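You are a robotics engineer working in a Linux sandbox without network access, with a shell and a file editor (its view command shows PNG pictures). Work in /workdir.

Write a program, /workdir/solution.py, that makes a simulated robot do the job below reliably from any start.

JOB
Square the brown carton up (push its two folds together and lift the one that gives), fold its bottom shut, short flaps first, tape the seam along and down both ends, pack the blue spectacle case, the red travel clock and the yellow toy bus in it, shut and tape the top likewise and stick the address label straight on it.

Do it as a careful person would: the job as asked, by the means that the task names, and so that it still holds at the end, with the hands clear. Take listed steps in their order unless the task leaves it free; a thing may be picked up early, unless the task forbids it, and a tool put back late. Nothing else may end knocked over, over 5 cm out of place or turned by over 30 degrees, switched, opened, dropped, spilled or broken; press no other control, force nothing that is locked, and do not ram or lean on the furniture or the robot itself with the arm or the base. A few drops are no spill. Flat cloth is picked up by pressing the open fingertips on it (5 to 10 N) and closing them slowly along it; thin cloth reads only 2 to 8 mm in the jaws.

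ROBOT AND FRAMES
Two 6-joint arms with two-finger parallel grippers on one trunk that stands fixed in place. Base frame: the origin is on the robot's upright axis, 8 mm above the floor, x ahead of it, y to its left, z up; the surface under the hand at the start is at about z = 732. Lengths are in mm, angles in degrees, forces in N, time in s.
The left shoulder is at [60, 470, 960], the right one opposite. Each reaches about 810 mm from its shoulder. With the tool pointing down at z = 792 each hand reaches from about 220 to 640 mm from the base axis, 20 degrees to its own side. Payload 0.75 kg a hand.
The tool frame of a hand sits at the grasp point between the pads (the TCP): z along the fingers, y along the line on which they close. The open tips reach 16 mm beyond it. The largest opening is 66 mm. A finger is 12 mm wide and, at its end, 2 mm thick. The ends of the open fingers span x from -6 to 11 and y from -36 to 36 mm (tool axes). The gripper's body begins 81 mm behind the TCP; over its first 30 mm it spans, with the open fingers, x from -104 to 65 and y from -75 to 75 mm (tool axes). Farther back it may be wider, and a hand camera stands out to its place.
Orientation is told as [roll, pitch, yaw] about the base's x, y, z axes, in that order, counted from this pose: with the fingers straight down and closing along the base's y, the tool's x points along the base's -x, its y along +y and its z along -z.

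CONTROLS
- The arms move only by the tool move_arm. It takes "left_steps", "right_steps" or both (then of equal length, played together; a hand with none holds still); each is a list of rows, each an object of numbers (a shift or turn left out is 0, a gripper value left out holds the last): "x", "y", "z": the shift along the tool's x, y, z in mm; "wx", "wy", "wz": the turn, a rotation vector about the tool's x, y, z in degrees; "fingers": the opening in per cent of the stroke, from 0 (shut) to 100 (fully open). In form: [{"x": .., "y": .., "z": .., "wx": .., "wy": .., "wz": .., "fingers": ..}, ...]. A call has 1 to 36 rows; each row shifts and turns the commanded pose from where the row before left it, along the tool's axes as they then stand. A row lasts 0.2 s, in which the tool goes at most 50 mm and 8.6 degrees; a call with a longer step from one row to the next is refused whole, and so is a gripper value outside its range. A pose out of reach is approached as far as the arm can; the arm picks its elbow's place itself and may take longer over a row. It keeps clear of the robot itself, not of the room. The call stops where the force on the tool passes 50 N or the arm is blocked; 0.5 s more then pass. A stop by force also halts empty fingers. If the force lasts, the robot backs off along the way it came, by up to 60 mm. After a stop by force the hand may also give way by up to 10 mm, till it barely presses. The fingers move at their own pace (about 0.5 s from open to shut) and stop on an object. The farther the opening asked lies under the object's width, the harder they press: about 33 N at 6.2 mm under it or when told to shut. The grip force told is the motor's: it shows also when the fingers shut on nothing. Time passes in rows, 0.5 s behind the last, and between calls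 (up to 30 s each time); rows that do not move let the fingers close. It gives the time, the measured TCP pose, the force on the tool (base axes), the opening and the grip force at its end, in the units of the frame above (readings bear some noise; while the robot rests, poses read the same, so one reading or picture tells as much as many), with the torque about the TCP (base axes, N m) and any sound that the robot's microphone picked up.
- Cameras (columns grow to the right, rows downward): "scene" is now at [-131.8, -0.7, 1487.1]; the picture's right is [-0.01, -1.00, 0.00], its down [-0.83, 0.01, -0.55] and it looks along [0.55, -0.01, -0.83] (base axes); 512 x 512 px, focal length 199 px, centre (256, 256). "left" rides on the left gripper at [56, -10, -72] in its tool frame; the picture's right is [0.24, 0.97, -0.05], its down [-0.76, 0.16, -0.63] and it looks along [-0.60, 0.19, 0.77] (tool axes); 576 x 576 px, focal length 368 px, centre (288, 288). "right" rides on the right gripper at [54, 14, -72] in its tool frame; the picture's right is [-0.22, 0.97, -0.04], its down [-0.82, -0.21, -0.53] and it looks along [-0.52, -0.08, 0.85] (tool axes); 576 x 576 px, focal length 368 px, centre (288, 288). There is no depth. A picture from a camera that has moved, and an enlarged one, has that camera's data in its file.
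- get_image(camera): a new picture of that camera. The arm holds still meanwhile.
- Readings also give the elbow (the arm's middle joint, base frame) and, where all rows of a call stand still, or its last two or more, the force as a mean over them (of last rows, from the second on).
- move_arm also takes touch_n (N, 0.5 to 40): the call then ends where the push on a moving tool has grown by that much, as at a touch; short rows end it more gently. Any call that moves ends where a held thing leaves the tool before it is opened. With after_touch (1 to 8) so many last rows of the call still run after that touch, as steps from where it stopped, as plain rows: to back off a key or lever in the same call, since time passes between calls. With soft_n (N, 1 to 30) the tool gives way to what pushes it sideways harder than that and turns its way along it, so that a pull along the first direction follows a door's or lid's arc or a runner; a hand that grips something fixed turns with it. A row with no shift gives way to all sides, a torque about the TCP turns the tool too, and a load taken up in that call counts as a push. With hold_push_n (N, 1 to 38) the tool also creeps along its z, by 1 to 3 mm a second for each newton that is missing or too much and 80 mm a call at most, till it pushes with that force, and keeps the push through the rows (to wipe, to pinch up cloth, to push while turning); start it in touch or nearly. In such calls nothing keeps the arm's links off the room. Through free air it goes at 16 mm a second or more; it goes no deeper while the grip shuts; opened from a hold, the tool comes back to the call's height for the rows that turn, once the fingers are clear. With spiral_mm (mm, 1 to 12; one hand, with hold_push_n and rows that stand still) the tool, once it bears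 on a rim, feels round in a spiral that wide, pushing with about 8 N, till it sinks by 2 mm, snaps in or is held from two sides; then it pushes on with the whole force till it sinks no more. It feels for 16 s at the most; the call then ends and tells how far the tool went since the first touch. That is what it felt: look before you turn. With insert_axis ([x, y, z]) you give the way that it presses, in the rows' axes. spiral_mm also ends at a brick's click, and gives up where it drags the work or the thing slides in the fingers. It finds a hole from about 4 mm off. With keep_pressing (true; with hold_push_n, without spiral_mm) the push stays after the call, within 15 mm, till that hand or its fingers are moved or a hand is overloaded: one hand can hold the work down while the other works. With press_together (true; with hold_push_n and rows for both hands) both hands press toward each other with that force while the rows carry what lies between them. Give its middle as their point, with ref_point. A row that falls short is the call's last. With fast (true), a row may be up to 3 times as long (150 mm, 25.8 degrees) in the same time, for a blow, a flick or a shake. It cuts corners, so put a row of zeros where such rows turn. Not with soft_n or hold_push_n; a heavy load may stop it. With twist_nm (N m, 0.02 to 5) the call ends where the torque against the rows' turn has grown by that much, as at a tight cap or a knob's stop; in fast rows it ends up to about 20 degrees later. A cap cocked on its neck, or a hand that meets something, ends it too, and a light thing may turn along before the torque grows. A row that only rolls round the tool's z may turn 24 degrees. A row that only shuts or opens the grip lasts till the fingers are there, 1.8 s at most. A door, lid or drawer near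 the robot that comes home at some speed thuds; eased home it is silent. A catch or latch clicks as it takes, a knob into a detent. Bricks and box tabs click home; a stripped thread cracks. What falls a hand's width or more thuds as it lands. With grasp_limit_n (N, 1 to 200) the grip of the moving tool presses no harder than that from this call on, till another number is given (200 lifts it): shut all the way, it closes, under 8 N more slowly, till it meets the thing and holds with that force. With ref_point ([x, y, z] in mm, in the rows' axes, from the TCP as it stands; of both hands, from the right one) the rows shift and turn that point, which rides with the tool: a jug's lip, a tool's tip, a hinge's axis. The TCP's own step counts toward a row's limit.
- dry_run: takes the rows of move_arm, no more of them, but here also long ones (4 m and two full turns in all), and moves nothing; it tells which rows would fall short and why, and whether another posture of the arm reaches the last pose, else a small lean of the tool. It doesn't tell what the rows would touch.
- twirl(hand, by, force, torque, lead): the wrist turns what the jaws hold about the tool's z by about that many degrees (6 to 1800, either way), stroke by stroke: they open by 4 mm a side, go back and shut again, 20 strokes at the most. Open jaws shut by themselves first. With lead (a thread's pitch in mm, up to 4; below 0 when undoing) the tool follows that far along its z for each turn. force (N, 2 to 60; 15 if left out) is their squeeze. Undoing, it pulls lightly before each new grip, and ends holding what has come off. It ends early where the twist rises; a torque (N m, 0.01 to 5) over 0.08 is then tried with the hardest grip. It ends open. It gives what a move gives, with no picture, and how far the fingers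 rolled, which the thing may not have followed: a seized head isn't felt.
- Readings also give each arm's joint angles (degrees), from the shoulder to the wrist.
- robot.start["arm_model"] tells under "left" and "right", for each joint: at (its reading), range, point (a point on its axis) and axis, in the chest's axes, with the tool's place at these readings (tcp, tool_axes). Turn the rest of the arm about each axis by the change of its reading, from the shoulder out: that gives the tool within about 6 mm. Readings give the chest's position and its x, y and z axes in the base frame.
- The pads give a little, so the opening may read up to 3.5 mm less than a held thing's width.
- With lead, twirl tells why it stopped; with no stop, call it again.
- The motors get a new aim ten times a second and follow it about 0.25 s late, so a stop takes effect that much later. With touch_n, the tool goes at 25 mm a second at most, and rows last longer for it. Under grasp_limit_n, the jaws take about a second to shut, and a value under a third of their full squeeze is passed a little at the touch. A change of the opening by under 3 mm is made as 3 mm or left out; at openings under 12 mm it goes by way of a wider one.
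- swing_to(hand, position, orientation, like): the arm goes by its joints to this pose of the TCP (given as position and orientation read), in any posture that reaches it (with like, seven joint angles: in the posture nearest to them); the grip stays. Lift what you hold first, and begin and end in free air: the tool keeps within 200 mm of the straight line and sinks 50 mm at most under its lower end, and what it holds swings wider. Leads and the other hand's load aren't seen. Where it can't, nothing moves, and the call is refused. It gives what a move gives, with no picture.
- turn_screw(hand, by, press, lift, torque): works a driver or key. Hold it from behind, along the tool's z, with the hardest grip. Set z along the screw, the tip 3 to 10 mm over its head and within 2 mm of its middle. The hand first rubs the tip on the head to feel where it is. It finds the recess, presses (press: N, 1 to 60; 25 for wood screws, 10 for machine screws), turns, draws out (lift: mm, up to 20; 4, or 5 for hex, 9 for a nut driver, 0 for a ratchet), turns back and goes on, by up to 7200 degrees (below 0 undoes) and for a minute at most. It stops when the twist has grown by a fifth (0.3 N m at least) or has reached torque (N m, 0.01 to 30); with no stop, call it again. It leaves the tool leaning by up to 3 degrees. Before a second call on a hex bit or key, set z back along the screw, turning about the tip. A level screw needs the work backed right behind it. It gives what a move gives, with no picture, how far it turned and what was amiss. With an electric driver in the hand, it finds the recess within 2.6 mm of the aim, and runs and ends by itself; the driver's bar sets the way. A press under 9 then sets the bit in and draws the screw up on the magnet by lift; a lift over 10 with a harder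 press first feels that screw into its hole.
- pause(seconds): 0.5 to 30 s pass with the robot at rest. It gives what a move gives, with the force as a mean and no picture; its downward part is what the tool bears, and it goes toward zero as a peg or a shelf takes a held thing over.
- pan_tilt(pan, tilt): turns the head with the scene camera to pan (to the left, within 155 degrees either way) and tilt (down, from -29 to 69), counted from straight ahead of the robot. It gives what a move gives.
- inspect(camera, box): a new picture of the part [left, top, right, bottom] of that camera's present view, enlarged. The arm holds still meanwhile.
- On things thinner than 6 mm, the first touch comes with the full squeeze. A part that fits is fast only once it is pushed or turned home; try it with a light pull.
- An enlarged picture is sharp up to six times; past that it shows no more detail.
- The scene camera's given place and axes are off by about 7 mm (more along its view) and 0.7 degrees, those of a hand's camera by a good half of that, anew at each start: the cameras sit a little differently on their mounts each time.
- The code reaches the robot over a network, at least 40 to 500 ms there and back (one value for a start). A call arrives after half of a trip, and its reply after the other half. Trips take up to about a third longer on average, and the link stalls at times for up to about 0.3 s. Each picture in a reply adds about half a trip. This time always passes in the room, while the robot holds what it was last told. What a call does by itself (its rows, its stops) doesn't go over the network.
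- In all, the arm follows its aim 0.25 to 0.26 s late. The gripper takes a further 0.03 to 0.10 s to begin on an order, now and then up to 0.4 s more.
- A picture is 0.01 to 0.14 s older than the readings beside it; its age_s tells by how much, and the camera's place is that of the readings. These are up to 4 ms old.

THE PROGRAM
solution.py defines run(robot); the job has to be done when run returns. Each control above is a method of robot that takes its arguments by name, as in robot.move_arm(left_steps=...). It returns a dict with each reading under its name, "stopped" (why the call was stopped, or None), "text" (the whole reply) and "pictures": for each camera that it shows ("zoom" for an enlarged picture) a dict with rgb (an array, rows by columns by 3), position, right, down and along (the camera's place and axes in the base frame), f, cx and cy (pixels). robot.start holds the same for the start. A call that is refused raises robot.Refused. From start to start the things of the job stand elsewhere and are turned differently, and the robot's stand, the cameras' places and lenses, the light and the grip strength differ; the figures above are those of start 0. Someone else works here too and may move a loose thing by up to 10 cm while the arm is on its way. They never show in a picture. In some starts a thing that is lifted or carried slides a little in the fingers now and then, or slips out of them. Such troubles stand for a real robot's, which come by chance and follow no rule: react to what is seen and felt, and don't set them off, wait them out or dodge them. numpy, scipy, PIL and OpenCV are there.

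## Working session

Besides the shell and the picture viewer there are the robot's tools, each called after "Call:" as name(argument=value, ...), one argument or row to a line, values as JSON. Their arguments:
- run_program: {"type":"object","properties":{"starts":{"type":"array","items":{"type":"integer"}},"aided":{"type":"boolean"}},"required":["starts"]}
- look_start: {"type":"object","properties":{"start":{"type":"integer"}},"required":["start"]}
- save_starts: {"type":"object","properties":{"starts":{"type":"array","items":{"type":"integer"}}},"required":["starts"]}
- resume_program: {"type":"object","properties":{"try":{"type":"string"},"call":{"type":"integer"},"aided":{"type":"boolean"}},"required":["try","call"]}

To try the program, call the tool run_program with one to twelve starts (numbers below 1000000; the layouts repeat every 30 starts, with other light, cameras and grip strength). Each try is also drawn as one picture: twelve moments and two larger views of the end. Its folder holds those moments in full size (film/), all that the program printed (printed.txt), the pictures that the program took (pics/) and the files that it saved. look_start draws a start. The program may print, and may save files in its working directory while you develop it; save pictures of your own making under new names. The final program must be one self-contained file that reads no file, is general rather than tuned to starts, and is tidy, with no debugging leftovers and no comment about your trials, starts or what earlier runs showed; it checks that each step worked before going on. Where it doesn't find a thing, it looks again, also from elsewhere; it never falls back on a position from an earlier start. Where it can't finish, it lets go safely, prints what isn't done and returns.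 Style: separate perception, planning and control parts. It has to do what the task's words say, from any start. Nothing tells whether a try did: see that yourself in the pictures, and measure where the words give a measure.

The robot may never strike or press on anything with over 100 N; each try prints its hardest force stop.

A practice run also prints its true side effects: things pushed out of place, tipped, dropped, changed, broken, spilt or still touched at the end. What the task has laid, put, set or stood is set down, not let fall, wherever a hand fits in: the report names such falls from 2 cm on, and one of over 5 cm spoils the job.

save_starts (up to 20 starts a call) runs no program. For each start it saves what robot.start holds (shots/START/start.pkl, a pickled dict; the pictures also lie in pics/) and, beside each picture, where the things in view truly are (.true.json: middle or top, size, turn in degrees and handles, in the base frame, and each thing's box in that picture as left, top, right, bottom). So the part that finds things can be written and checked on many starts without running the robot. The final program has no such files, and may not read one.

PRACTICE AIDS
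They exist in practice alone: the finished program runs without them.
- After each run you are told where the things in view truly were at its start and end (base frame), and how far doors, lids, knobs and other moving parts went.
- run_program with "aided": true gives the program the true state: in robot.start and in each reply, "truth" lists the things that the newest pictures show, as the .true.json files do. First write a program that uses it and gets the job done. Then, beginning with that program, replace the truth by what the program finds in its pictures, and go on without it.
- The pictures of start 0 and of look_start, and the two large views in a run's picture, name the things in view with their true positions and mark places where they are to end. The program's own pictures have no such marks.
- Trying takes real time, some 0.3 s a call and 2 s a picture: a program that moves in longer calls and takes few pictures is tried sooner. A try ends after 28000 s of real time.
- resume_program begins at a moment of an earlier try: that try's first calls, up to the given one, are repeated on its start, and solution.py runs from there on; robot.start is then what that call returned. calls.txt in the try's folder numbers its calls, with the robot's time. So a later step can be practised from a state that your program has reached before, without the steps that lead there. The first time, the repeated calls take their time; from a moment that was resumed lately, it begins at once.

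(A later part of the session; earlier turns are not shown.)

```bash
cd /workdir && cat src/h_plan.py src/i_plan_steps.py
```

```text
# ======================================================================================
# Planning: room for an arm
# ======================================================================================

def around(*ranges):
    """All combinations of some values, each range given with its best value first; the best come first."""
    ranks = grid(*[np.arange(len(values)) for values in ranges])
    order = np.argsort(((ranks / np.maximum(ranks.max(0), 2)) ** 2).sum(1), kind='stable')
    return [tuple(values[k] for values, k in zip(ranges, rank)) for rank in ranks[order]]


def either_way(reach, step):
    return sorted(steps(reach, step), key=abs)


class Choice(namedtuple('Choice', 'option slack')):
    """An option with its slack: 1 or more is ample, at 0 or less it will not do and the choice is false."""

    def __bool__(self):
        return bool(self.slack > 0)


def best_of(options, slack):
    """The first option with ample slack. The more fair ones have been seen, the less will do."""
    best, fair = Choice(None, 0.0), 0
    for option in options:
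        choice = Choice(option, slack(option))
        best = max(best, choice, key=lambda each: each.slack)
        if best.slack * (1 + fair / 4) >= 1:
            break
        fair += bool(choice)
    return best


def least(slacks):
    """Make one slack of those that a generator yields, ending at the first that will not do."""
    def slack(option):
        lowest = 1.0
        for value in slacks(option):
            lowest = min(lowest, float(value))
            if lowest <= 0:
                break
        return lowest
    return slack


class Room:
    """What one arm, with its hand and its load, has to keep clear of."""

    BERTH = 30.0

    def __init__(self, side, boxes, width=WIDEST, load=NO_LOAD):
        self.arm, self.blocks = Kinematics(side), Blocks(boxes)
        self.hand = np.vstack([hand_points(round(width))] + [edge_points(box.corners(), 35) for box in load.boxes])

    def gaps(self, q):
        tool, joints, _ = self.arm.chain(q)
        ends = link_box(joints[2], joints[3], 32).corners()
        forearm = np.linspace(ends[::2], ends[1::2], 8).reshape(-1, 3)
        return self.blocks.gaps(np.vstack([tool.at(self.hand), forearm]))

    def slack(self, way, gap=12.0):
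        """1 or more where a way is well within reach and clear by the gap, 0 or less where it is not at all."""
        angles = [self.arm.inverse(goal.pose) for goal in as_goals(way)]
        slack = min(map(self.arm.margin, angles)) / 12
        if slack <= 0 or np.abs(np.diff(angles, axis=0)).max(initial=0) > 170:
            return 0.0
        return min(slack, min(self.gaps(q).min() for q in angles) / gap)

    def choose(self, options, gap=12.0):
        """The best of some ways."""
        return best_of(options, lambda way: self.slack(way, gap))

    def _raised(self, q, shift):
        raised = self.arm.inverse(self.arm.forward(q).shifted(shift), q)
        raised[2] = max(raised[2], CRANK + 20)
        return raised if self.arm.margin(raised) > 0 and np.abs(raised - q).max() < 60 else vec(*raised[:3], *q[3:])

    def _detours(self, start, goal):
        yield []
        for lift in (50, 100, 170, 250):
            first, last = self._raised(start, lift * UP), self._raised(goal, lift * UP)
            yield from ([last], [first], [first, last])
        chance = np.random.default_rng(0)
        for _ in range(150):
            first, middle, last = (self._raised(q, chance.uniform((-spread, -spread, 0), (spread, spread, 2 * spread)))
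                                   for q, spread in ((start, 60), ((start + goal) / 2, 170), (goal, 60)))
            yield [first, middle, last]

    def _spaced(self, corners):
        path = []
        for a, b in zip(corners, corners[1:]):
            poses = [self.arm.forward(q) for q in np.linspace(a, b, 5)]
            rows = max(np.max(np.divide(p.gap(n), (32, 6.4))) for p, n in zip(poses, poses[1:])) * 4
            path += list(np.linspace(a, b, int(max(rows, np.abs(b - a).max() / 12)) + 2)[1:])
        return path

    def route(self, start, pose):
        """Poses that lead from some joint angles to a pose, giving all things a berth."""
        goal = self.arm.inverse(pose)
        ends = [(self.arm.forward(q).p, self.gaps(q)) for q in (start, goal)]

        def is_clear(q, slope):
            here = self.arm.forward(q).p
            needed = np.min([gaps - 5 + slope * norm(here - end) for end, gaps in ends], 0)
            return (self.gaps(q) >= np.minimum(needed, self.BERTH)).all()

        for slope in (0.25, 0.0):
            for detour in self._detours(start, goal):
                path = self._spaced([start, *detour, goal])
                if all(is_clear(q, slope) for q in path):
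                    return [self.arm.forward(q) for q in path]
        raise Trouble(f'there is no free way for the {self.arm.side} hand')


def choose_ways(ways, boxes, width=WIDEST):
    """For each hand the best of the ways that ways(side) yields."""
    chosen, slack = {}, 1.0
    for side in SIDES:
        choice = Room(side, boxes, width).choose(ways(side))
        if not choice:
            return choice
        chosen[side], slack = choice.option, min(slack, choice.slack)
    return Choice(chosen, slack)


# ======================================================================================
# Planning: where the hands go in each step
# ======================================================================================

PARKED = {'left': tip_pose((250, 440, 1030), tool_axes(0, 10)),
          'right': tip_pose((270, -530, 1110), tool_axes(-15, 30))}
# Fingertips (x, y, z, facing, lean, roll) of the left and the right hand as they are shown to the camera.
SHOWN = [((400, 120, 880, 120, 20, 120), (360, -180, 880, 90, 20, 130)),
         ((330, 90, 880, 180, 20, 170), (320, -370, 880, 90, 20, 140)),
         ((300, -80, 880, -90, 40, -130), (300, -480, 880, 60, 40, 130)),
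         ((250, 50, 1000, -150, 60, -170), (320, -200, 1000, 120, 20, 150)),
         ((390, 140, 880, -120, 40, -150), (250, -80, 1000, 90, 60, 140)),
         ((240, 190, 1000, -90, 20, -130), (350, -90, 880, 90, 40, 130)),
         ((300, 250, 880, -90, 40, -140), (260, -130, 1000, -120, 20, -120)),
         ((300, -60, 880, -90, 40, -130), (310, -510, 880, -120, 0, -70))]


def choose_place(scene, options, slacks):
    """The first good place for the carton, and the items that have to be put aside for it.

    slacks(place, boxes) yields what has to hold. The first option is where the carton is, for which less will do."""
    def best(places, but):
        slack = least(functools.partial(slacks, boxes=scene.boxes(but)))
        return best_of(places, lambda place: slack(place) / (0.35 if place is options[0] else 0.8))

    free = best(options, ITEMS)
    if not free:
        raise Trouble('there is no room to work on the table')
    as_it_is = best(options, ())
    if as_it_is.slack >= min(free.slack, 0.8):
        return as_it_is.option, []
    return free.option, [kind for kind in ITEMS if best([free.option], set(ITEMS) - {kind}).slack < min(free.slack, 1)]


def plan_touch(scene, side, near):
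    """A pose with the shut fingers on a free spot of the table."""
    places = scene.places(near, 200, 25)
    places = places[scene.edge_distance(places) > 50]
    room = Room(side, scene.boxes() + [scene.carton.box], 0)
    return room.choose(([tip_pose(place, tool_axes(-45 * SIDES[side], 5))]
                        for place in sorted(places, key=lambda place: norm(place[:2] - near))), 35)


class FoldGrip(namedtuple('FoldGrip', 'side lean roll')):
    """The upper edges of the open fingertips, set into one of the lying carton's two folds."""

    def edge(self, tool):
        return tool.at((8.2 if self.roll else -1.7, 0, TIP[2]))

    def pose(self, carton, back=0.0, up=0.0):
        sign = SIDES[self.side]
        fold = carton.tube.at(-sign * (LENGTH * EX + WIDTH * carton.across) / 2)
        fold[2] = max(fold[2], carton.base.p[2] + 10 * sin(self.lean))
        axes = tool_axes(carton.base.yaw + 90 - 90 * sign, self.lean, self.roll)
        return Pose(fold - self.edge(Pose(np.zeros(3), axes)) + carton.base.R @ (-sign * back, 0, up), axes)


FOLD_GRIPS = {'left': [FoldGrip('left', lean, 0) for lean in (28, 32, 36)],
              'right': [FoldGrip('right', 20, 180), FoldGrip('right', 28, 0), FoldGrip('right', 15, 180)]}
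BACKSTOP = FoldGrip('left', 40, 0)
HALF_OPEN, PAST_SQUARE, OVERBENT = 60.0, 91.0, 135.0


def plan_opening(carton, boxes):
    """How each hand takes its fold of the lying carton."""
    shapes = [carton._replace(corner=corner) for corner in (carton.corner, 35, HALF_OPEN)]
    grips, slack = {}, 1.0
    for side, options in FOLD_GRIPS.items():
        room = Room(side, boxes)
        choice = best_of(options, lambda grip: room.slack([grip.pose(carton, 10), *map(grip.pose, shapes)]))
        if not choice:
            return choice
        grips[side], slack = choice.option, min(slack, choice.slack)
    return Choice(grips, min(slack, Blocks([ROBOT_PLATE]).gaps(shapes[1].outline()).min() / 20 - 0.4))


@functools.lru_cache(maxsize=None)
def sites(table):
    """Places for the standing carton within reach of both hands, the best first."""
    return [upright(400 + x, y - 125, table, yaw - 40)
            for x, y, yaw in around(either_way(80, 20), either_way(80, 20), either_way(18, 6))]


def plan_lift_by_flap(carton, site, boxes):
    """Poses in which the right hand nears the lying carton's upper flap, pinches it, lifts it and stands it up."""
    def way(turn, tilt, roll):
        def pinch(shape, tilt=0):
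            hinge = shape.hinge(BACK)
            return tip_pose(hinge.at((0, -2 - tilt / 4, 26)), hinge.R @ rot_x(tilt) @ tool_axes(0, 0, roll) @ rot_y(turn))

        grasp, down = pinch(carton, tilt), pinch(carton._replace(base=site, lying=False))
        return [grasp.shifted(carton.tube.R @ (0, 0, 60)), grasp, pinch(carton, 10).shifted(130 * UP),
                down.shifted(36 * UP), down]

    return Room('right', boxes, 50).choose(way(*values) for values in around(either_way(30, 15), (25, 35), (0, 180)))


def plan_bending_place(scene, carton, right, boxes):
    """The carton moved to where there is room to bend it past square and to pick it up."""
    rooms, site = {side: Room(side, boxes) for side in SIDES}, sites(scene.table)[0]

    def slacks(moved):
        shapes = [moved._replace(corner=corner) for corner in (HALF_OPEN, PAST_SQUARE, OVERBENT)]
        yield rooms['left'].slack([BACKSTOP.pose(moved)])
        yield scene.edge_distance(moved.middle) / 50 - 1.2
        yield rooms['left'].blocks.gaps(np.vstack([shape.outline() for shape in shapes])).min() / 12
        yield rooms['right'].slack([right.pose(shape) for shape in shapes])
        yield plan_lift_by_flap(shapes[1], site, boxes).slack

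    return best_of((carton._replace(base=carton.base @ upright(x, y, 0, turn)) for x, y, turn in
                    around((0, 30, 60, 90), either_way(25, 25), either_way(12, 12))), least(slacks))


def plan_flat_place(scene):
    """Where the flat carton can be opened, as near as may be to where it lies."""
    carton, start = scene.carton, dragged_at(scene.carton)
    points = start.local(carton.outline())

    def slacks(moved, boxes):
        blocks = Blocks(boxes)
        yield Kinematics('left').margin(Kinematics('left').inverse(FOLD_GRIPS['left'][-1].pose(moved))) / 12
        yield scene.edge_distance(moved.base.at([(0, 0, 0), (LENGTH + WIDTH, 0, 0)])).min() / 40 - 1.5
        needed = np.minimum(blocks.gaps(start.at(points)) - 3, 10)
        yield all((blocks.gaps(start.toward(dragged_at(moved), share).at(points)) >= needed).all()
                  for share in (1, 0.5, 0.75, 0.25))
        opening = plan_opening(moved, boxes)
        yield opening.slack - 0.1
        yield plan_bending_place(scene, moved, opening.option['right'], boxes).slack

    options = [carton._replace(base=upright(x, y, scene.table, yaw))
               for x, y, yaw in grid(range(300, 460, 20), range(-180, 130, 30), range(-110, -45, 10))]
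    options.sort(key=lambda moved: np.dot(start.gap(dragged_at(moved)), (1, 3)))
    return choose_place(scene, [carton] + options, slacks)


def dragged_at(carton, side='right'):
    return carton.base @ upright(30 if side == 'left' else LENGTH - 15, 0, 9, 0)


def plan_drag(side, start, end, boxes):
    """The first and the last pose of a hand that slides something from frame to frame under its fingertips."""
    radial = heading((start.p + end.p) / 2 - Kinematics(side).shoulder)
    return Room(side, boxes, 0).choose([tip_pose(spot.p, tool_axes(radial - SIDES[side] * turn, lean))
                                        for spot in (start, end)]
                                       for lean, turn in around((20, 30, 40, 50), (30, 0, -30)))


def grasps(thing, tilts, cants):
    """Tool poses, in a thing's own frame, that take it across its width."""
    turns = (0, 180, 90, 270) if thing.kind is CLOCK else (0, 180)
    height = {CASE: 9.0, BUS: 17.0, CLOCK: 6.0}[thing.kind]
    for tilt, cant in around(tilts, cants):
        for turn in turns:
            axes = rot_z(turn) @ rot_x(cant) @ tool_axes(0, tilt)
            lowest = max(height, 3 + 35 * abs(sin(cant)) + 5 * abs(sin(tilt)))
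            yield tip_pose(lowest * UP + 9 * axes[:, 2] * (1, 1, 0), axes)


def plan_aside(scene, thing):
    """A grasp for the left hand, and a free place for the thing well away from the work."""
    boxes = scene.boxes(but=[thing.kind]) + [scene.carton.box]
    room = Room('left', boxes + [scene.top(12)])
    grasp = best_of(grasps(thing, either_way(40, 10), either_way(10, 10)), lambda g: room.slack([thing.pose @ g], 6))
    if not grasp:
        return grasp

    def slack(place):
        points = edge_points(thing._replace(pose=place).box.corners())
        yield scene.edge_distance(points).min() / 30 - 0.5
        yield Blocks(boxes).gaps(points).min() / 25 - 0.8
        yield room.slack([place @ grasp.option])

    places = sorted(scene.places((380, 300), 200, 25), key=lambda place: norm(place[:2] - (360, 330)))
    place = best_of((upright(*place, thing.pose.yaw + turn) for place in places for turn in either_way(60, 30)),
                    least(slack))
    return Choice((grasp.option, place.option), min(grasp.slack, place.slack))
```

```bash
cd /workdir && cat src/j_plan_flaps.py src/m_control.py
```

```text
# ======================================================================================
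# Planning: folding, taping and carrying
# ======================================================================================

SHORT_FLAPS = {'left': LEFT, 'right': RIGHT}
LONG_FLAPS = {'left': BACK, 'right': FRONT}
PINCH_DEPTH = 27.0


def inward(frame, side):
    """The heading from a hand's end of the carton to its middle."""
    return frame.yaw + 90 - 90 * SIDES[side]


class Flap:
    """One free flap of the standing carton, to be bent inward (sense 1) or outward (-1) by a fingertip."""

    RADIUS = 48.0

    def __init__(self, carton, k, sense):
        self.hinge, self.rest, self.sense = carton._replace(corner=90).hinge(k), carton.flaps[k], sense
        self.length = 2 * HALF_WALLS[k][0]

    def spot(self, angle, off=0.0):
        """Where the fingertip touches the flap at some angle, or stands off it."""
        return self.hinge.at(rot_x(-angle) @ (0, -BOARD / 2 - self.sense * (BOARD + off), self.RADIUS))

    def push(self, angle):
        """The force that holds it there. The crease is elastic at first and then yields."""
        moment = np.clip(0.049 * self.sense * (angle - self.rest), 0, max(0.31 + 0.018 * self.sense * angle, 0))
        return self.hinge.R @ rot_x(-angle) @ EY * self.sense * moment * self.length / self.RADIUS

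    def stroke(self, angles):
        """Spots and pushes that come down beside the flap and bend it through some angles."""
        beside = -self.sense * (25 + FLAP * max(sin(-self.sense * self.rest), 0))
        return ([(self.hinge.at((0, beside, height)), NO_PUSH) for height in (70 if self.sense > 0 else 100, 44)]
                + [(self.spot(angle), self.push(angle)) for angle in angles])


def over_short_flap(carton, side):
    """Tool axes with the jaws closing along the seam."""
    return [tool_axes(inward(carton.base, side), lean, SIDES[side] * roll)
            for lean, roll in around((14, 20, 8, 26), (-90, 90))]


def over_long_flap(carton, side, cants):
    """Tool axes that lean in from a hand's end of the carton, and a little from its side."""
    return [carton.base.R @ rot_x(-SIDES[side] * cant) @ tool_axes(90 - 90 * SIDES[side], lean)
            for lean, cant in around((35, 40, 28), cants)]


def plan_short_flaps(carton, boxes):
    """Each hand folds its short flap in with one finger, and ends astride of flap and wall."""
    def ways(side):
        flap = Flap(carton, SHORT_FLAPS[side], 1)
        for axes in over_short_flap(carton, side):
            closing = axes[:, 1] * np.sign(axes[:, 1] @ flap.hinge.R[:, 1])
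            span = WIDEST * closing @ flap.hinge.R[:, 1] - BOARD
            spots = flap.stroke((25, 50, 70, 90)) + [
                (flap.hinge.at((0, span - gap, height)), -down * UP) for gap, height, down in
                ((14, -PINCH_DEPTH, 5), (24, -PINCH_DEPTH, 5), (14, 0, 0), (14, 80, 0))]
            yield [Goal(tip_pose(spot - closing * width / 2 - 6 * axes[:, 0], axes), width, push)
                   for (spot, push), width in zip(spots, [0, 0, 0, 26, 50] + [WIDEST] * 5)]

    return choose_ways(ways, boxes)


def plan_long_flaps(carton, boxes):
    """The hands push the long flaps down from opposite sides, so that the carton stays where it is."""
    def ways(side):
        flap = Flap(carton, LONG_FLAPS[side], 1)
        back = [(flap.spot(55, 6), NO_PUSH), (flap.spot(65, 70), NO_PUSH)]
        for axes in over_long_flap(carton, side, (12, 22)):
            yield [Goal(tip_pose(spot, axes), 0, push) for spot, push in flap.stroke((20, 45, 70, 92)) + back]

    return choose_ways(ways, boxes, 0)


def plan_spreading(carton, boxes, flaps):
    """The hands bend two opposite flaps outward, to make room for a hand between them."""
    def ways(side):
        flap = Flap(carton, flaps[side], -1)
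        back = [(flap.spot(-25), NO_PUSH), (flap.hinge.at((0, 0, 100)), NO_PUSH)]
        for axes in over_short_flap(carton, side) if flaps is SHORT_FLAPS else over_long_flap(carton, side, (0, 10)):
            yield [Goal(tip_pose(spot, axes), 0, push) for spot, push in flap.stroke((-20, -45, -64)) + back]

    return choose_ways(ways, boxes, 0)


def pressing(spot, axes, width, push, height=60):
    return [Goal(tip_pose(spot + height * UP, axes), width), Goal(tip_pose(spot, axes), width, push)]


def plan_seam_hold(carton, boxes):
    """The left hand presses both long flaps down, with a finger on either side of the seam."""
    spot = carton.rim.at((-45, 0, BOARD))
    return Room('left', boxes).choose(pressing(spot, tool_axes(carton.base.yaw, lean), WIDEST, -14 * UP, 85)
                                      for lean in (34, 40, 28))


def plan_side_hold(carton, boxes):
    """The left hand steadies the carton from beside the seam, clear of the gun."""
    spot, push = carton.rim.at((-20, 50, BOARD)), carton.base.R @ (0, -1.5, -18)
    return Room('left', boxes, 0).choose(pressing(spot, tool_axes(carton.base.yaw - turn, lean, -90), 0, push, 30)
                                         for turn, lean in around((60, 75), (42, 50)))


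GUN_WEIGHT, CARTON_WEIGHT, ITEM_WEIGHT = 4.7, 1.0, 0.8
TAPE_DOWN = 55.0


def gun_grasp(lean):
    """The tool in the gun's frame. The lean grows when the gun is lifted, since its heavy head sinks."""
    return Pose(GUN_GRIP, tool_axes(0, lean, 180))


def gun_load(grasp):
    boxes = Thing(GUN, upright(0, 0, 0, 0), np.ones(3), 0).boxes()
    return Load.held_by(grasp, boxes, GUN_WEIGHT, ROLLER)


class Track(namedtuple('Track', 'x z normal pitch')):
    """A point of the tape's way in the carton's rim frame, the tilt of the surface there, and that of the gun."""

    def goal(self, carton, grasp, force=0.0, off=0.0):
        """The right hand's goal for the roller to press on that point, or to stand off it."""
        normal = rot_y(self.normal) @ UP
        axes = rot_y(self.pitch) @ np.column_stack([-UP, EX, -EY])
        gun = Pose(vec(self.x, 0, self.z) + (ROLLER_RADIUS + off) * normal - axes @ ROLLER, axes)
        return Goal(carton.rim @ gun @ grasp, None, carton.rim.R @ (-force * normal * (1, 1, 1.8)))


END = LENGTH / 2 + BOARD
BESIDE_RIGHT_END = Track(END + 40, 10, 90, 6)
UP_RIGHT_END = [Track(END, -TAPE_DOWN, 90, 6), Track(END, BOARD, 90, 6), Track(END, BOARD, 45, 4), Track(END, BOARD, 0, 2)]
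FIRST_HALF = [Track(15, BOARD, 0, 0)]
SECOND_HALF = [Track(-END, BOARD, 0, -42)]
DOWN_LEFT_END = [Track(-END, BOARD, -45, -47), Track(-END, BOARD, -90, -52), Track(-END, -TAPE_DOWN, -90, -55)]


def taping_slack(carton, boxes, grasp):
    way = [track.goal(carton, grasp) for track in UP_RIGHT_END + FIRST_HALF + SECOND_HALF + DOWN_LEFT_END]
    way = [UP_RIGHT_END[0].goal(carton, grasp, off=25), *way, DOWN_LEFT_END[-1].goal(carton, grasp, off=15)]
    return Room('right', boxes, 26, gun_load(grasp)).slack(way)


def plan_gun_grasp(scene, gun, leans):
    """A grasp on the handle, as the tool's pose in the gun's frame. Where the wrist needs it, it is a little askew."""
    room = Room('right', scene.boxes(but=[GUN]) + [scene.carton.box, scene.top()], 54)
    options = (Pose(GUN_GRIP, rot_z(turn) @ rot_x(cant) @ gun_grasp(lean).R)
               for lean, turn, cant in around(leans, either_way(12, 4), either_way(8, 8)))
    return best_of(options, lambda grasp: 1.5 * room.slack([(gun.pose @ grasp).shifted(up * UP) for up in (0, 120)]))


def closing_slacks(scene, carton, boxes):
    """What has to hold for the carton to be shut and taped where it stands."""
    yield scene.edge_distance(carton._replace(flaps=np.zeros(4)).box.corners()).min() / 20 - 0.2
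    yield Blocks(boxes).gaps(carton.outline()).min() / 25
    for lean in (52, 38):
        yield taping_slack(carton, boxes, gun_grasp(lean))
    for plan in (plan_seam_hold, plan_side_hold, plan_short_flaps, plan_long_flaps):
        yield plan(carton, boxes).slack


def squeezing(side, frame, roll, lean, force=0.0, off=0.0):
    """Both open fingertips on an end wall; the frame is level and midway between the hands.

    The hand is rolled about the carton's long axis from where its bracket is on top. It lies
    level half way round and leans from above again when it is upside down."""
    sign, lean = SIDES[side], 90 - (90 - lean) * cos(roll)
    axes = frame.R @ rot_x(roll) @ tool_axes(90 - 90 * sign, lean)
    spot = frame.at((-sign * (END + 5 * abs(cos(lean)) + off), 0, 0))
    return Goal(tip_pose(spot, axes), WIDEST, sign * force * frame.R[:, 0])


# ======================================================================================
# Control
# ======================================================================================

class Arm(Kinematics):
    """What is known of one arm: its readings, where it is meant to be, and the command that holds it there."""

    def __init__(self, side, calibration, reply):
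        super().__init__(side)
        self.calibration, self.load = calibration, NO_LOAD
        self.read(reply)
        self.forget_command()

    def read(self, reply):
        turn = Rotation.from_euler('xyz', reply[self.side + '_orientation'], degrees=True).as_matrix()
        reading = Pose(vec(*reply[self.side + '_position']), turn @ TOOL_DOWN)
        self.q_read = self.inverse(reading, np.delete(reply[self.side + '_joint angles'], 2))
        self.width = reply[self.side + '_gripper_width']
        self.force = vec(*reply[self.side + '_force'])

    def forget_command(self):
        """After a stop the command is only roughly known, till the next swing sets it anew."""
        self.command, self.sure = self.forward(self.q_read), False
        self.q_aim, self.moving, self.push = self.q_read, np.zeros(6), NO_PUSH

    @property
    def zeros(self):
        return self.calibration.joints(self.side)

    @property
    def q(self):
        return self.q_read + self.zeros

    @property
    def pose(self):
        return self.forward(self.q)

    @property
    def tip(self):
        return self.pose.at(TIP)

    @property
    def aim(self):
        return self.forward(self.q_aim + self.zeros)

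    @property
    def shortfall(self):
        """The way from the fingertips to where they are meant to be."""
        return self.aim.at(TIP) - self.tip

    def solids(self):
        return hand_solids(self.pose, self.width) + [link.corners() for link in self.links(self.q)]

    def boxes(self):
        return hand_boxes(self.pose) + self.links(self.q) + self.load.placed(self.pose)

    def command_for(self, pose, push, moving):
        q = self.inverse(pose, self.q_aim) - self.zeros
        return self.forward(q + self.lead(q, moving, push, self.load))

    def next_row(self, pose, width, push):
        q = self.inverse(pose, self.q_aim) - self.zeros
        self.moving = np.clip(self.moving + (q - self.q_aim) / 0.15, -1, 1)
        command = self.command_for(pose, push, self.moving)
        step = self.command.inverse() @ command
        shift, turn = step.p, to_rotvec(step.R)
        shift, turn = shift / max(1.0, norm(shift) / 49), turn / max(1.0, norm(turn) / 8.4)
        self.command, self.q_aim, self.push = self.command @ Pose(shift, from_rotvec(turn)), q, push
        row = dict(zip(('x', 'y', 'z', 'wx', 'wy', 'wz'), np.round((*shift, *turn), 4).tolist()))
        if width is not None:
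            row['fingers'] = float(np.clip(100 * width / WIDEST, 0, 100))
        return row


class Rig:
    """The robot's controls, with the sag and the friction of the soft joints allowed for."""

    def __init__(self, robot):
        self.robot = robot
        self.calibration = Calibration()
        self.arms = {side: Arm(side, self.calibration, robot.start) for side in SIDES}
        self.wide_view = None
        self.heard = []

    def _take(self, reply):
        for arm in self.arms.values():
            arm.read(reply)
        self.heard += re.findall(r'heard: (.*)', reply['text'])
        return reply

    def _rows(self, goals, step, turn):
        """Rows that take the hands through their goals side by side."""
        rows = {side: [] for side in goals}
        for index in range(max(map(len, goals.values()))):
            legs, count = [], 1
            for side, own in goals.items():
                arm, goal = self.arms[side], own[min(index, len(own) - 1)]
                end = goal.pose or arm.aim
                legs.append((arm, arm.aim, arm.push, end, goal))
                distance, angle = arm.command.gap(arm.command_for(end, goal.push, arm.moving))
                count = max(count, int(np.ceil(max(distance / step, angle / turn))))
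            for share in np.arange(1, count + 1) / count:
                for arm, start, push, end, goal in legs:
                    row = arm.next_row(start.toward(end, share), goal.width, push + share * (goal.push - push))
                    rows[arm.side].append(row)
        return rows

    def move(self, step=36.0, turn=7.0, rest=0, **goals):
        """Lead one hand or both (left=..., right=...) through poses or goals; False if that was stopped."""
        goals = {side: as_goals(way) for side, way in goals.items()}
        rows = {side: own + [{'x': 0.0}] * rest for side, own in self._rows(goals, step, turn).items()}
        for first in range(0, len(next(iter(rows.values()))), 36):
            part = {side + '_steps': own[first:first + 36] for side, own in rows.items()}
            reply = self._take(self.robot.move_arm(**part))
            if reply['stopped']:
                for side in SIDES if 'measured one' in reply['stopped'] else goals:
                    self.arms[side].forget_command()
                return False
            for side in goals:
                self.arms[side].sure &= side + ' hand out of reach' not in reply['text']
        return True

    def grip(self, **widths):
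        """Set the jaws of one hand or both, with the arms at rest."""
        return self.move(rest=2, **{side: Goal(None, width, self.arms[side].push) for side, width in widths.items()})

    def swing(self, side, pose):
        """Go to a pose in free air by the robot's own means, which also sets the command anew."""
        arm = self.arms[side]
        q = arm.inverse(pose) - arm.zeros
        moving = np.clip(q - arm.q_read, -1, 1)
        command = arm.forward(q + arm.lead(q, moving, NO_PUSH, arm.load))
        orientation = Rotation.from_matrix(command.R @ TOOL_DOWN).as_euler('xyz', degrees=True)
        try:
            reply = self._take(self.robot.swing_to(hand=side, position=command.p.tolist(),
                                                   orientation=orientation.tolist(), like=np.insert(q, 2, 0).tolist()))
        except self.robot.Refused:
            return False
        arm.forget_command()
        if not reply['stopped']:
            arm.command, arm.sure, arm.q_aim, arm.moving = command, True, q, moving
        return arm.sure

    def turn_head(self, pan, tilt):
        self._take(self.robot.pan_tilt(pan=pan, tilt=tilt))
        self._take(self.robot.pause(seconds=0.5))
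        self.wide_view = Picture.from_reply(self.robot.get_image(camera='scene')['pictures']['scene'])

    def raw_view(self, point, reach):
        """An enlarged picture of what lies within some mm of a point, with the camera as it is told."""
        size = self.wide_view.rgb.shape[0]
        half = int(np.clip(reach * self.wide_view.scale(point), 30, size / 2))
        left, top = np.clip(self.wide_view.project(point).astype(int) - half, 0, size - 2 * half).tolist()
        reply = self.robot.inspect(camera='scene', box=[left, top, left + 2 * half, top + 2 * half])
        return Picture.from_reply(reply['pictures']['zoom'])

    def view(self, point, reach):
        """The same with the calibrated camera, and the mask of what the robot itself hides."""
        picture = self.raw_view(point, reach).corrected(self.calibration.camera)
        solids = [solid for arm in self.arms.values() for solid in arm.solids()]
        plate = Box(ROBOT_PLATE.pose, vec(-60, *ROBOT_PLATE.low[1:]), ROBOT_PLATE.high)
        picture.hidden = picture.cover(solids + [plate.corners()], 4 * picture.scale(point))
        return picture
```

```bash
cd /workdir && cat src/n_hands.py src/p_job.py src/q_job.py src/r_job.py src/y_main.py
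```

```text
def persistent(step):
    """Make a step begin anew after a mishap, a few times over."""
    @functools.wraps(step)
    def attempts(*arguments, **options):
        for _ in range(6):
            try:
                return step(*arguments, **options)
            except Mishap as mishap:
                print(f'Trying again, since {mishap}.')
        return step(*arguments, **options)
    return attempts


class Worker:
    """The skills that the steps of the job share: going about safely, and looking again."""

    HEAD = (-15, 53)

    def __init__(self, robot):
        self.rig = Rig(robot)
        self.arms = self.rig.arms
        self.scene = Scene(self.rig.calibration, self.rig.view)
        self.held, self.stood_back = {}, False

    def gap_to_other(self, side, pose):
        arm = self.arms[side]
        return Room(side, self.arms[OTHER[side]].boxes(), load=arm.load).gaps(arm.inverse(pose)).min()

    def travel(self, side, pose, width=None):
        """Take a hand through free air to a pose."""
        arm, scene = self.arms[side], self.scene
        if self.gap_to_other(side, pose) < 5:
            self.park(OTHER[side])
        for _ in range(3):
            boxes = scene.boxes() + [scene.top()] + self.arms[OTHER[side]].boxes()
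            boxes += [] if Carton in scene.taken else [scene.carton.box]
            path = Room(side, boxes, max(arm.width, width or 0), arm.load).route(arm.q, pose)
            arrived = self.rig.move(**{side: [Goal(step, width) for step in path]})
            self.check_hold(side)
            if arrived and (arm.sure or self.rig.swing(side, pose)):
                return
        raise Trouble(f'the {side} hand does not get to its place')

    def travel_both(self, poses, width):
        for side in sorted(poses, key=lambda side: -self.gap_to_other(side, poses[side])):
            self.travel(side, poses[side], width)

    def shift(self, shifts, width=None, **options):
        """Move hands straight by so much from where they are meant to be."""
        return self.rig.move(**options, **{side: Goal(self.arms[side].aim.shifted(shift), width)
                                           for side, shift in shifts.items()})

    def set_down(self, side, pose, slide):
        """Lower a load till the table takes it over; it may have slid in the jaws by up to so many mm."""
        arm = self.arms[side]
        for height in np.arange(slide, -5, -5):
            if not self.rig.move(step=6, **{side: pose.shifted(height * UP)}) or arm.shortfall[2] < -3:
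                break

    def withdraw(self, side, height):
        """Raise the fingertips straight up, with the hand leaning as far as its reach asks."""
        arm = self.arms[side]
        tip, outward = arm.aim.at(TIP) + height * UP, rot_z(heading(arm.tip - arm.shoulder))
        poses = [tip_pose(tip, outward @ rot_y(-lean) @ outward.T @ arm.aim.R) for lean in range(0, 25, 4)]
        choice = best_of(poses, lambda pose: arm.margin(arm.inverse(pose, arm.q)) / 6)
        self.rig.move(step=15, **{side: choice.option or poses[0]})

    def park(self, *sides):
        for side in sides:
            if self.arms[side].pose.gap(PARKED[side])[0] > 20:
                self.travel(side, PARKED[side])

    def from_elsewhere(self, look, free_hands=()):
        """Repeat a look till it finds something: with the hands out of the way, then with the head turned."""
        found = look()
        self.stood_back = not found
        if not found:
            self.park(*free_hands)
            found = look()
        if not found:
            for pan in (14, -14):
                self.rig.turn_head(self.HEAD[0] + pan, self.HEAD[1])
                found = found or look()
            self.rig.turn_head(*self.HEAD)
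        return found

    def find(self, kind, free_hands=SIDES):
        thing = self.from_elsewhere(lambda: self.scene.look_for(kind) or self.scene.look_for(kind, 320), free_hands)
        if not thing:
            raise Trouble(f'the {kind.name} is nowhere to be seen')
        return thing

    def find_carton(self, guess, free_hands=SIDES, **latitude):
        self.scene.carton = guess
        carton = self.from_elsewhere(lambda: self.scene.look_at_carton(guess, **latitude), free_hands)
        if not carton:
            raise Trouble('the carton is not to be seen in the shape that it should have')
        return carton

    def check_unmoved(self, seen, planned):
        """Make sure that the last look left both a thing and the hands where they were expected."""
        moved, turned = seen.gap(planned)
        if moved > 10 or turned > 8 or self.stood_back:
            raise Mishap('a thing is not where it was')

    def survey(self):
        if not self.from_elsewhere(lambda: self.scene.survey() is None):
            raise Trouble(f'the {self.scene.survey()} is nowhere to be seen')

    def drag(self, plans):
        """Slide something over the table under the shut fingers, from each hand's first pose to its last."""
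        self.travel_both({side: start.shifted(30 * UP) for side, (start, _) in plans.items()}, 0)
        goals = {}
        for side, (start, end) in plans.items():
            pull = 2.5 * (end.p - start.p) / max(start.gap(end)[0], 20) - 6 * UP
            goals[side] = [start, Goal(start, None, -6 * UP), Goal(end, None, pull), end, end.shifted(20 * UP)]
        self.rig.move(step=10, **goals)
        self.shift(dict.fromkeys(plans, 80 * UP))

    def grasp(self, side, what, load, width):
        """Shut the jaws on a thing of about some width."""
        self.rig.grip(**{side: 0})
        self.held[side] = what, width
        self.scene.taken.add(what)
        self.check_hold(side)
        self.arms[side].load = load

    def check_hold(self, side):
        if side in self.held:
            width = self.held[side][1]
            if not 0.7 * width - 1.5 < self.arms[side].width < 1.15 * width + 2:
                self.release(side, WIDEST)
                raise Mishap(f'the {side} hand has missed or lost what it was to hold')

    def release(self, side, width):
        self.arms[side].load = NO_LOAD
        self.scene.taken.discard(self.held.pop(side)[0])
        self.rig.move(rest=1, **{side: Goal()})
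        self.rig.grip(**{side: width})

    def pick_up(self, thing, grasp):
        """Take an item in the left hand."""
        self.travel('left', (thing.pose @ grasp).shifted(60 * UP), WIDEST)
        seen = self.find(thing.kind)
        self.check_unmoved(seen.pose, thing.pose)
        pose = seen.pose @ grasp
        self.rig.move(step=8, left=[pose.shifted(40 * UP), pose])
        if self.arms['left'].shortfall[2] < -6:
            self.withdraw('left', 80)
            raise Mishap(f'a finger came down on the {thing.kind.name}')
        self.grasp('left', thing.kind, Load.held_by(pose, [seen.box], ITEM_WEIGHT), seen.size[1])
        self.shift({'left': 50 * UP}, step=12)
        self.check_hold('left')

    def pull_nearer(self, thing):
        shift = 70 * unit((self.arms['left'].shoulder - thing.middle) * (1, 1, 0))
        top = thing.pose.shifted(thing.size * UP)
        plan = plan_drag('left', top, top.shifted(shift), self.scene.boxes(but=[thing.kind]))
        if not plan:
            raise Trouble(f'the {thing.kind.name} is out of reach')
        self.drag({'left': plan.option})
        self.scene.things[thing.kind] = thing._replace(pose=thing.pose.shifted(shift))

    @persistent
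    def put_aside(self, kind):
        """Bring an item to a free place on the left, within easy reach."""
        thing = self.find(kind)
        plan = plan_aside(self.scene, thing)
        if not plan:
            self.pull_nearer(thing)
            raise Mishap(f'the {kind.name} had to be pulled nearer')
        grasp, place = plan.option
        self.pick_up(thing, grasp)
        self.travel('left', (place @ grasp).shifted(30 * UP))
        self.set_down('left', place @ grasp, 9)
        self.release('left', WIDEST)
        self.scene.things[kind] = thing._replace(pose=place)
        self.withdraw('left', 60)
        self.find(kind)

    def clear_site(self, options, slacks):
        """Choose among some places for the carton, and put aside the items that are in the way there."""
        for _ in range(5):
            place, in_the_way = choose_place(self.scene, options, slacks)
            log('site', f0([*place.base.p[:2], place.base.yaw]), *[k.name.split()[1] for k in in_the_way])
            if not in_the_way:
                return place
            self.put_aside(in_the_way[0])
        raise Trouble('there is no room to work on the table')

    def show_fingers(self):
        """Show the fingertips to the head's camera in several postures."""
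        seen = dict.fromkeys(SIDES, 0)
        for pair in SHOWN:
            poses = {side: tip_pose(place[:3], tool_axes(*place[3:])) for side, place in zip(SIDES, pair)}
            poses = {side: pose for side, pose in poses.items()
                     if Room(side, self.scene.boxes()).gaps(self.arms[side].inverse(pose)).min() > 25}
            if len(poses) < 2 or min(seen.values()) >= 5:
                continue
            self.travel_both(poses, WIDEST)
            left, right = (arm.tip for arm in self.arms.values())
            picture = self.rig.raw_view((left + right) / 2, norm(left - right) / 2 + 100)
            for side, arm in self.arms.items():
                seen[side] += self.rig.calibration.see_fingers(picture, side, arm.q_read, arm.width)
        if min(seen.values()) < 2:
            raise Trouble('the fingertips are not to be seen')
        self.rig.calibration.solve()

    def touch_table(self, side, near):
        arm, plan = self.arms[side], plan_touch(self.scene, side, near)
        if not plan:
            return
        first = 8 if self.rig.calibration.touches else 28
        self.travel(side, plan.option[0].shifted(45 * UP), 0)
        for height in range(first, -40, -4):
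            before = arm.tip[2]
            self.rig.move(step=12, **{side: plan.option[0].shifted(height * UP)})
            if before - arm.tip[2] < 1.5 and arm.shortfall[2] < -3.5:
                self.rig.calibration.touches.append((side, arm.q_read))
                self.rig.calibration.solve()
                break
        self.rig.move(**{side: plan.option[0].shifted(45 * UP)})

    def get_ready(self):
        """Find the things, and bring camera, arms and table into one frame."""
        for side in SIDES:
            self.rig.swing(side, PARKED[side])
        self.rig.turn_head(*self.HEAD)
        self.survey()
        self.show_fingers()
        for side, places in (('right', ((380, -40), (330, -480))), ('left', ((330, 260), (340, 0)))):
            for near in places:
                self.touch_table(side, near)
            self.park(side)
        if not self.rig.calibration.touches:
            raise Trouble('the table is not to be felt')
        self.survey()


# ======================================================================================
# The job
# ======================================================================================

class Squaring(Worker):
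    """Opening the flat carton into a square tube."""

    def slide_flat_carton(self, place):
        """With both hands, or a part of the way with the right hand where the left cannot reach."""
        carton, boxes = self.scene.carton, self.scene.boxes()
        plans = {side: plan_drag(side, dragged_at(carton, side), dragged_at(place, side), boxes) for side in SIDES}
        if plans['left'].slack < 0.5:
            place = carton._replace(base=carton.base.toward(place.base, 0.7))
            spots = [dragged_at(each, 'left').toward(dragged_at(each), 0.6) for each in (carton, place)]
            plans = {'right': plan_drag('right', *spots, boxes)}
        if not plans['right']:
            raise Trouble('the flat carton is out of reach')
        self.drag({side: plan.option for side, plan in plans.items()})
        self.scene.carton = place

    def make_room(self):
        """Bring the flat carton to where both hands can open it, with what is in the way put aside."""
        for _ in range(9):
            carton = self.find_carton(self.scene.carton, shear=0)
            place, in_the_way = plan_flat_place(self.scene)
            log('room', f0([*(dragged_at(place).p - dragged_at(carton).p)[:2], place.base.yaw - carton.base.yaw]), *[k.name.split()[1] for k in in_the_way])
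            if in_the_way:
                self.put_aside(in_the_way[0])
            elif place is not carton:
                self.slide_flat_carton(place)
            else:
                return carton
        raise Trouble('the flat carton does not come to where it can be opened')

    def press_folds(self, grips, carton, corners, force, down=0.0, step=10):
        """Lead the folds through some shapes of the carton while pushing them together."""
        goals = {side: [] for side in grips}
        for corner in corners:
            shape = carton._replace(corner=corner)
            push = force * shape.tube.R @ unit(LENGTH * EX + WIDTH * shape.across)
            pushes = {'left': push * (1, 1, 0) - 3 * UP, 'right': -push - down * UP}
            for side, grip in grips.items():
                goals[side].append(Goal(grip.pose(shape), None, pushes[side]))
        return self.rig.move(step=step, rest=1, **goals)

    def open_folds(self, grips, carton):
        """Push the folds together and lift the right one, harder and harder; False if it does not give."""
        for back, step in ((8, 6), (-2, 3)):
            self.rig.move(step=step, left=Goal(grips['left'].pose(carton, back), None, -UP),
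                          right=grips['right'].pose(carton, back))
        self.press_folds(grips, carton, [carton.corner], 6, step=4)
        for force in range(10, 36, 4):
            if not self.press_folds(grips, carton, [max(carton.corner, 25)], force, step=6):
                break
            span = norm(np.subtract(*(grip.edge(self.arms[side].pose) for side, grip in grips.items())))
            if span < LENGTH + WIDTH - 5:
                return True
        self.press_folds(grips, carton, [carton.corner], 5)
        self.rig.move(step=10, **{side: [grip.pose(carton, 10), grip.pose(carton, 10, 60)]
                                  for side, grip in grips.items()})
        return False

    def overbend(self, grips, carton):
        """Carry the right fold on, far past square, since the creases spring back."""
        self.press_folds(grips, carton, np.linspace(max(carton.corner, 25), HALF_OPEN, 4), 8)
        carton = plan_bending_place(self.scene, carton, grips['right'], self.scene.boxes()).option or carton
        right = {'right': grips['right']}
        self.press_folds({'left': BACKSTOP, **right}, carton, (HALF_OPEN, 75, PAST_SQUARE), 7, down=2)
        self.press_folds({'left': BACKSTOP, **right}, carton, [PAST_SQUARE], 5, down=14)
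        self.rig.move(left=[BACKSTOP.pose(carton, *away) for away in ((5, 20), (20, 100), (110, 140))])
        self.press_folds(right, carton, (105, 120, OVERBENT), 4, down=12)
        self.rig.move(step=10, right=[grips['right'].pose(carton._replace(corner=corner), 0, up)
                                      for corner, up in ((125, 0), (110, 0), (95, 3), (85, 10), (85, 70))])
        return carton._replace(corner=80.0)

    @persistent
    def square_up(self):
        planned = self.make_room()
        grips = plan_opening(planned, self.scene.boxes()).option
        self.travel_both({side: grip.pose(planned, 12, 35) for side, grip in grips.items()}, WIDEST)
        carton = self.find_carton(planned, shear=0)
        self.check_unmoved(carton.base, planned.base)
        if not self.open_folds(grips, carton):
            raise Mishap('the folds do not give')
        if self.find_carton(self.overbend(grips, carton), shear=20).corner < 70:
            raise Mishap('the carton does not stay square')


class Folding(Squaring):
    """Standing the tube up, and bending its flaps."""

    def look_over(self, guess, **latitude):
        """Find the carton with both hands out of the way."""
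        self.scene.carton = guess
        self.park(*SIDES)
        return self.find_carton(guess, **latitude)

    @persistent
    def stand_up(self):
        """Lift the tube by a bottom flap and stand it on its head."""
        scene, carton = self.scene, self.look_over(self.scene.carton)
        if not carton.lying:
            return
        site = self.clear_site([carton._replace(base=base, lying=False) for base in sites(scene.table)],
                               functools.partial(closing_slacks, scene))
        plan = plan_lift_by_flap(carton, site.base, scene.boxes())
        if not plan:
            raise Trouble('the opened carton is out of reach')
        near, grasp, lifted, above, down = plan.option
        self.travel('right', near, 50)
        self.check_unmoved(self.find_carton(carton).tube, carton.tube)
        self.rig.move(step=10, right=grasp)
        self.grasp('right', Carton, Load.held_by(down, [site.box], CARTON_WEIGHT), BOARD)
        self.rig.move(step=15, right=lifted)
        self.check_hold('right')
        self.travel('right', above)
        self.set_down('right', down, 21)
        self.release('right', 40)
        self.withdraw('right', 60)
        self.look_over(site, shear=20, bend=15)

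    @persistent
    def bend_flaps(self, planner, rests, pinches=None):
        """Carry out a stroke of both hands, whose last two goals lead away again.

        `rests` tells at what angles it should leave which flaps."""
        carton = self.scene.carton
        ways = planner(carton, self.scene.boxes()).option
        if not ways:
            raise Trouble('the flaps are out of reach')
        self.travel_both({side: way[0].pose for side, way in ways.items()}, 0)
        self.check_unmoved(self.find_carton(carton, shear=0).base, carton.base)
        if self.rig.move(step=9, rest=2, **{side: way[:-2] for side, way in ways.items()}) and pinches:
            self.rig.grip(**pinches)
            self.rig.grip(left=WIDEST, right=WIDEST)
        self.rig.move(step=12, **{side: way[-2:] for side, way in ways.items()})
        flaps = vec(*[rests.get(k, angle) for k, angle in enumerate(carton.flaps)])
        return self.look_over(carton._replace(flaps=flaps, corner=88.0), bend=45)

    def fold_short_flaps(self):
        self.bend_flaps(plan_short_flaps, {LEFT: 90, RIGHT: 90}, {'left': 20, 'right': 20})

    def fold_long_flaps(self):
        self.bend_flaps(plan_long_flaps, {FRONT: 50, BACK: 50})


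class Taping(Folding):
    """Taping the seam with the gun in the right hand, while the left holds the carton."""

    @persistent
    def take_gun(self):
        """Pick the gun up; gives the tool's pose in the gun's frame."""
        self.park('right')
        gun = self.find(GUN)
        grasp = plan_gun_grasp(self.scene, gun, (30, 20, 10, 0)).option
        if not grasp:
            raise Trouble('the tape gun is out of reach')
        self.travel('right', (gun.pose @ grasp).shifted(70 * UP), 54)
        self.check_unmoved(self.find(GUN).pose, gun.pose)
        self.rig.move(step=8, right=gun.pose @ grasp)
        self.grasp('right', GUN, gun_load(gun_grasp(42)), 26)
        self.shift({'right': 150 * UP}, step=20)
        self.check_hold('right')
        self.scene.look_at_gun(self.arms['right'].pose @ gun_grasp(42).inverse())
        return self.sight_gun(gun_grasp(42))

    def sight_gun(self, grasp):
        """Hold the gun upright beside the carton and see how it sits in the jaws."""
        arm = self.arms['right']
        for _ in range(3):
            self.travel('right', BESIDE_RIGHT_END.goal(self.scene.carton, grasp).pose)
            gun = self.from_elsewhere(lambda: self.scene.look_at_gun(arm.pose @ grasp.inverse()))
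            if not gun:
                raise Trouble('the tape gun is not to be seen in the hand')
            before, grasp = grasp, gun.inverse() @ arm.pose
            arm.load = gun_load(grasp)
            if before.gap(grasp)[1] < 8:
                break
        return grasp

    def hold_down(self, planner):
        """Press on the long flaps with the left hand till they lie flat."""
        way = planner(self.scene.carton, self.scene.boxes()).option
        if not way:
            raise Trouble('the carton is out of reach')
        above, down = way
        self.travel('left', above.pose, above.width)
        for more in (0, 5, 10):
            self.rig.move(step=8, rest=1, left=down._replace(push=down.push - more * UP))
            if self.arms['left'].shortfall[2] > -2.5:
                break
        return self.arms['left'].shortfall[2] > -5


Job = Taping
```

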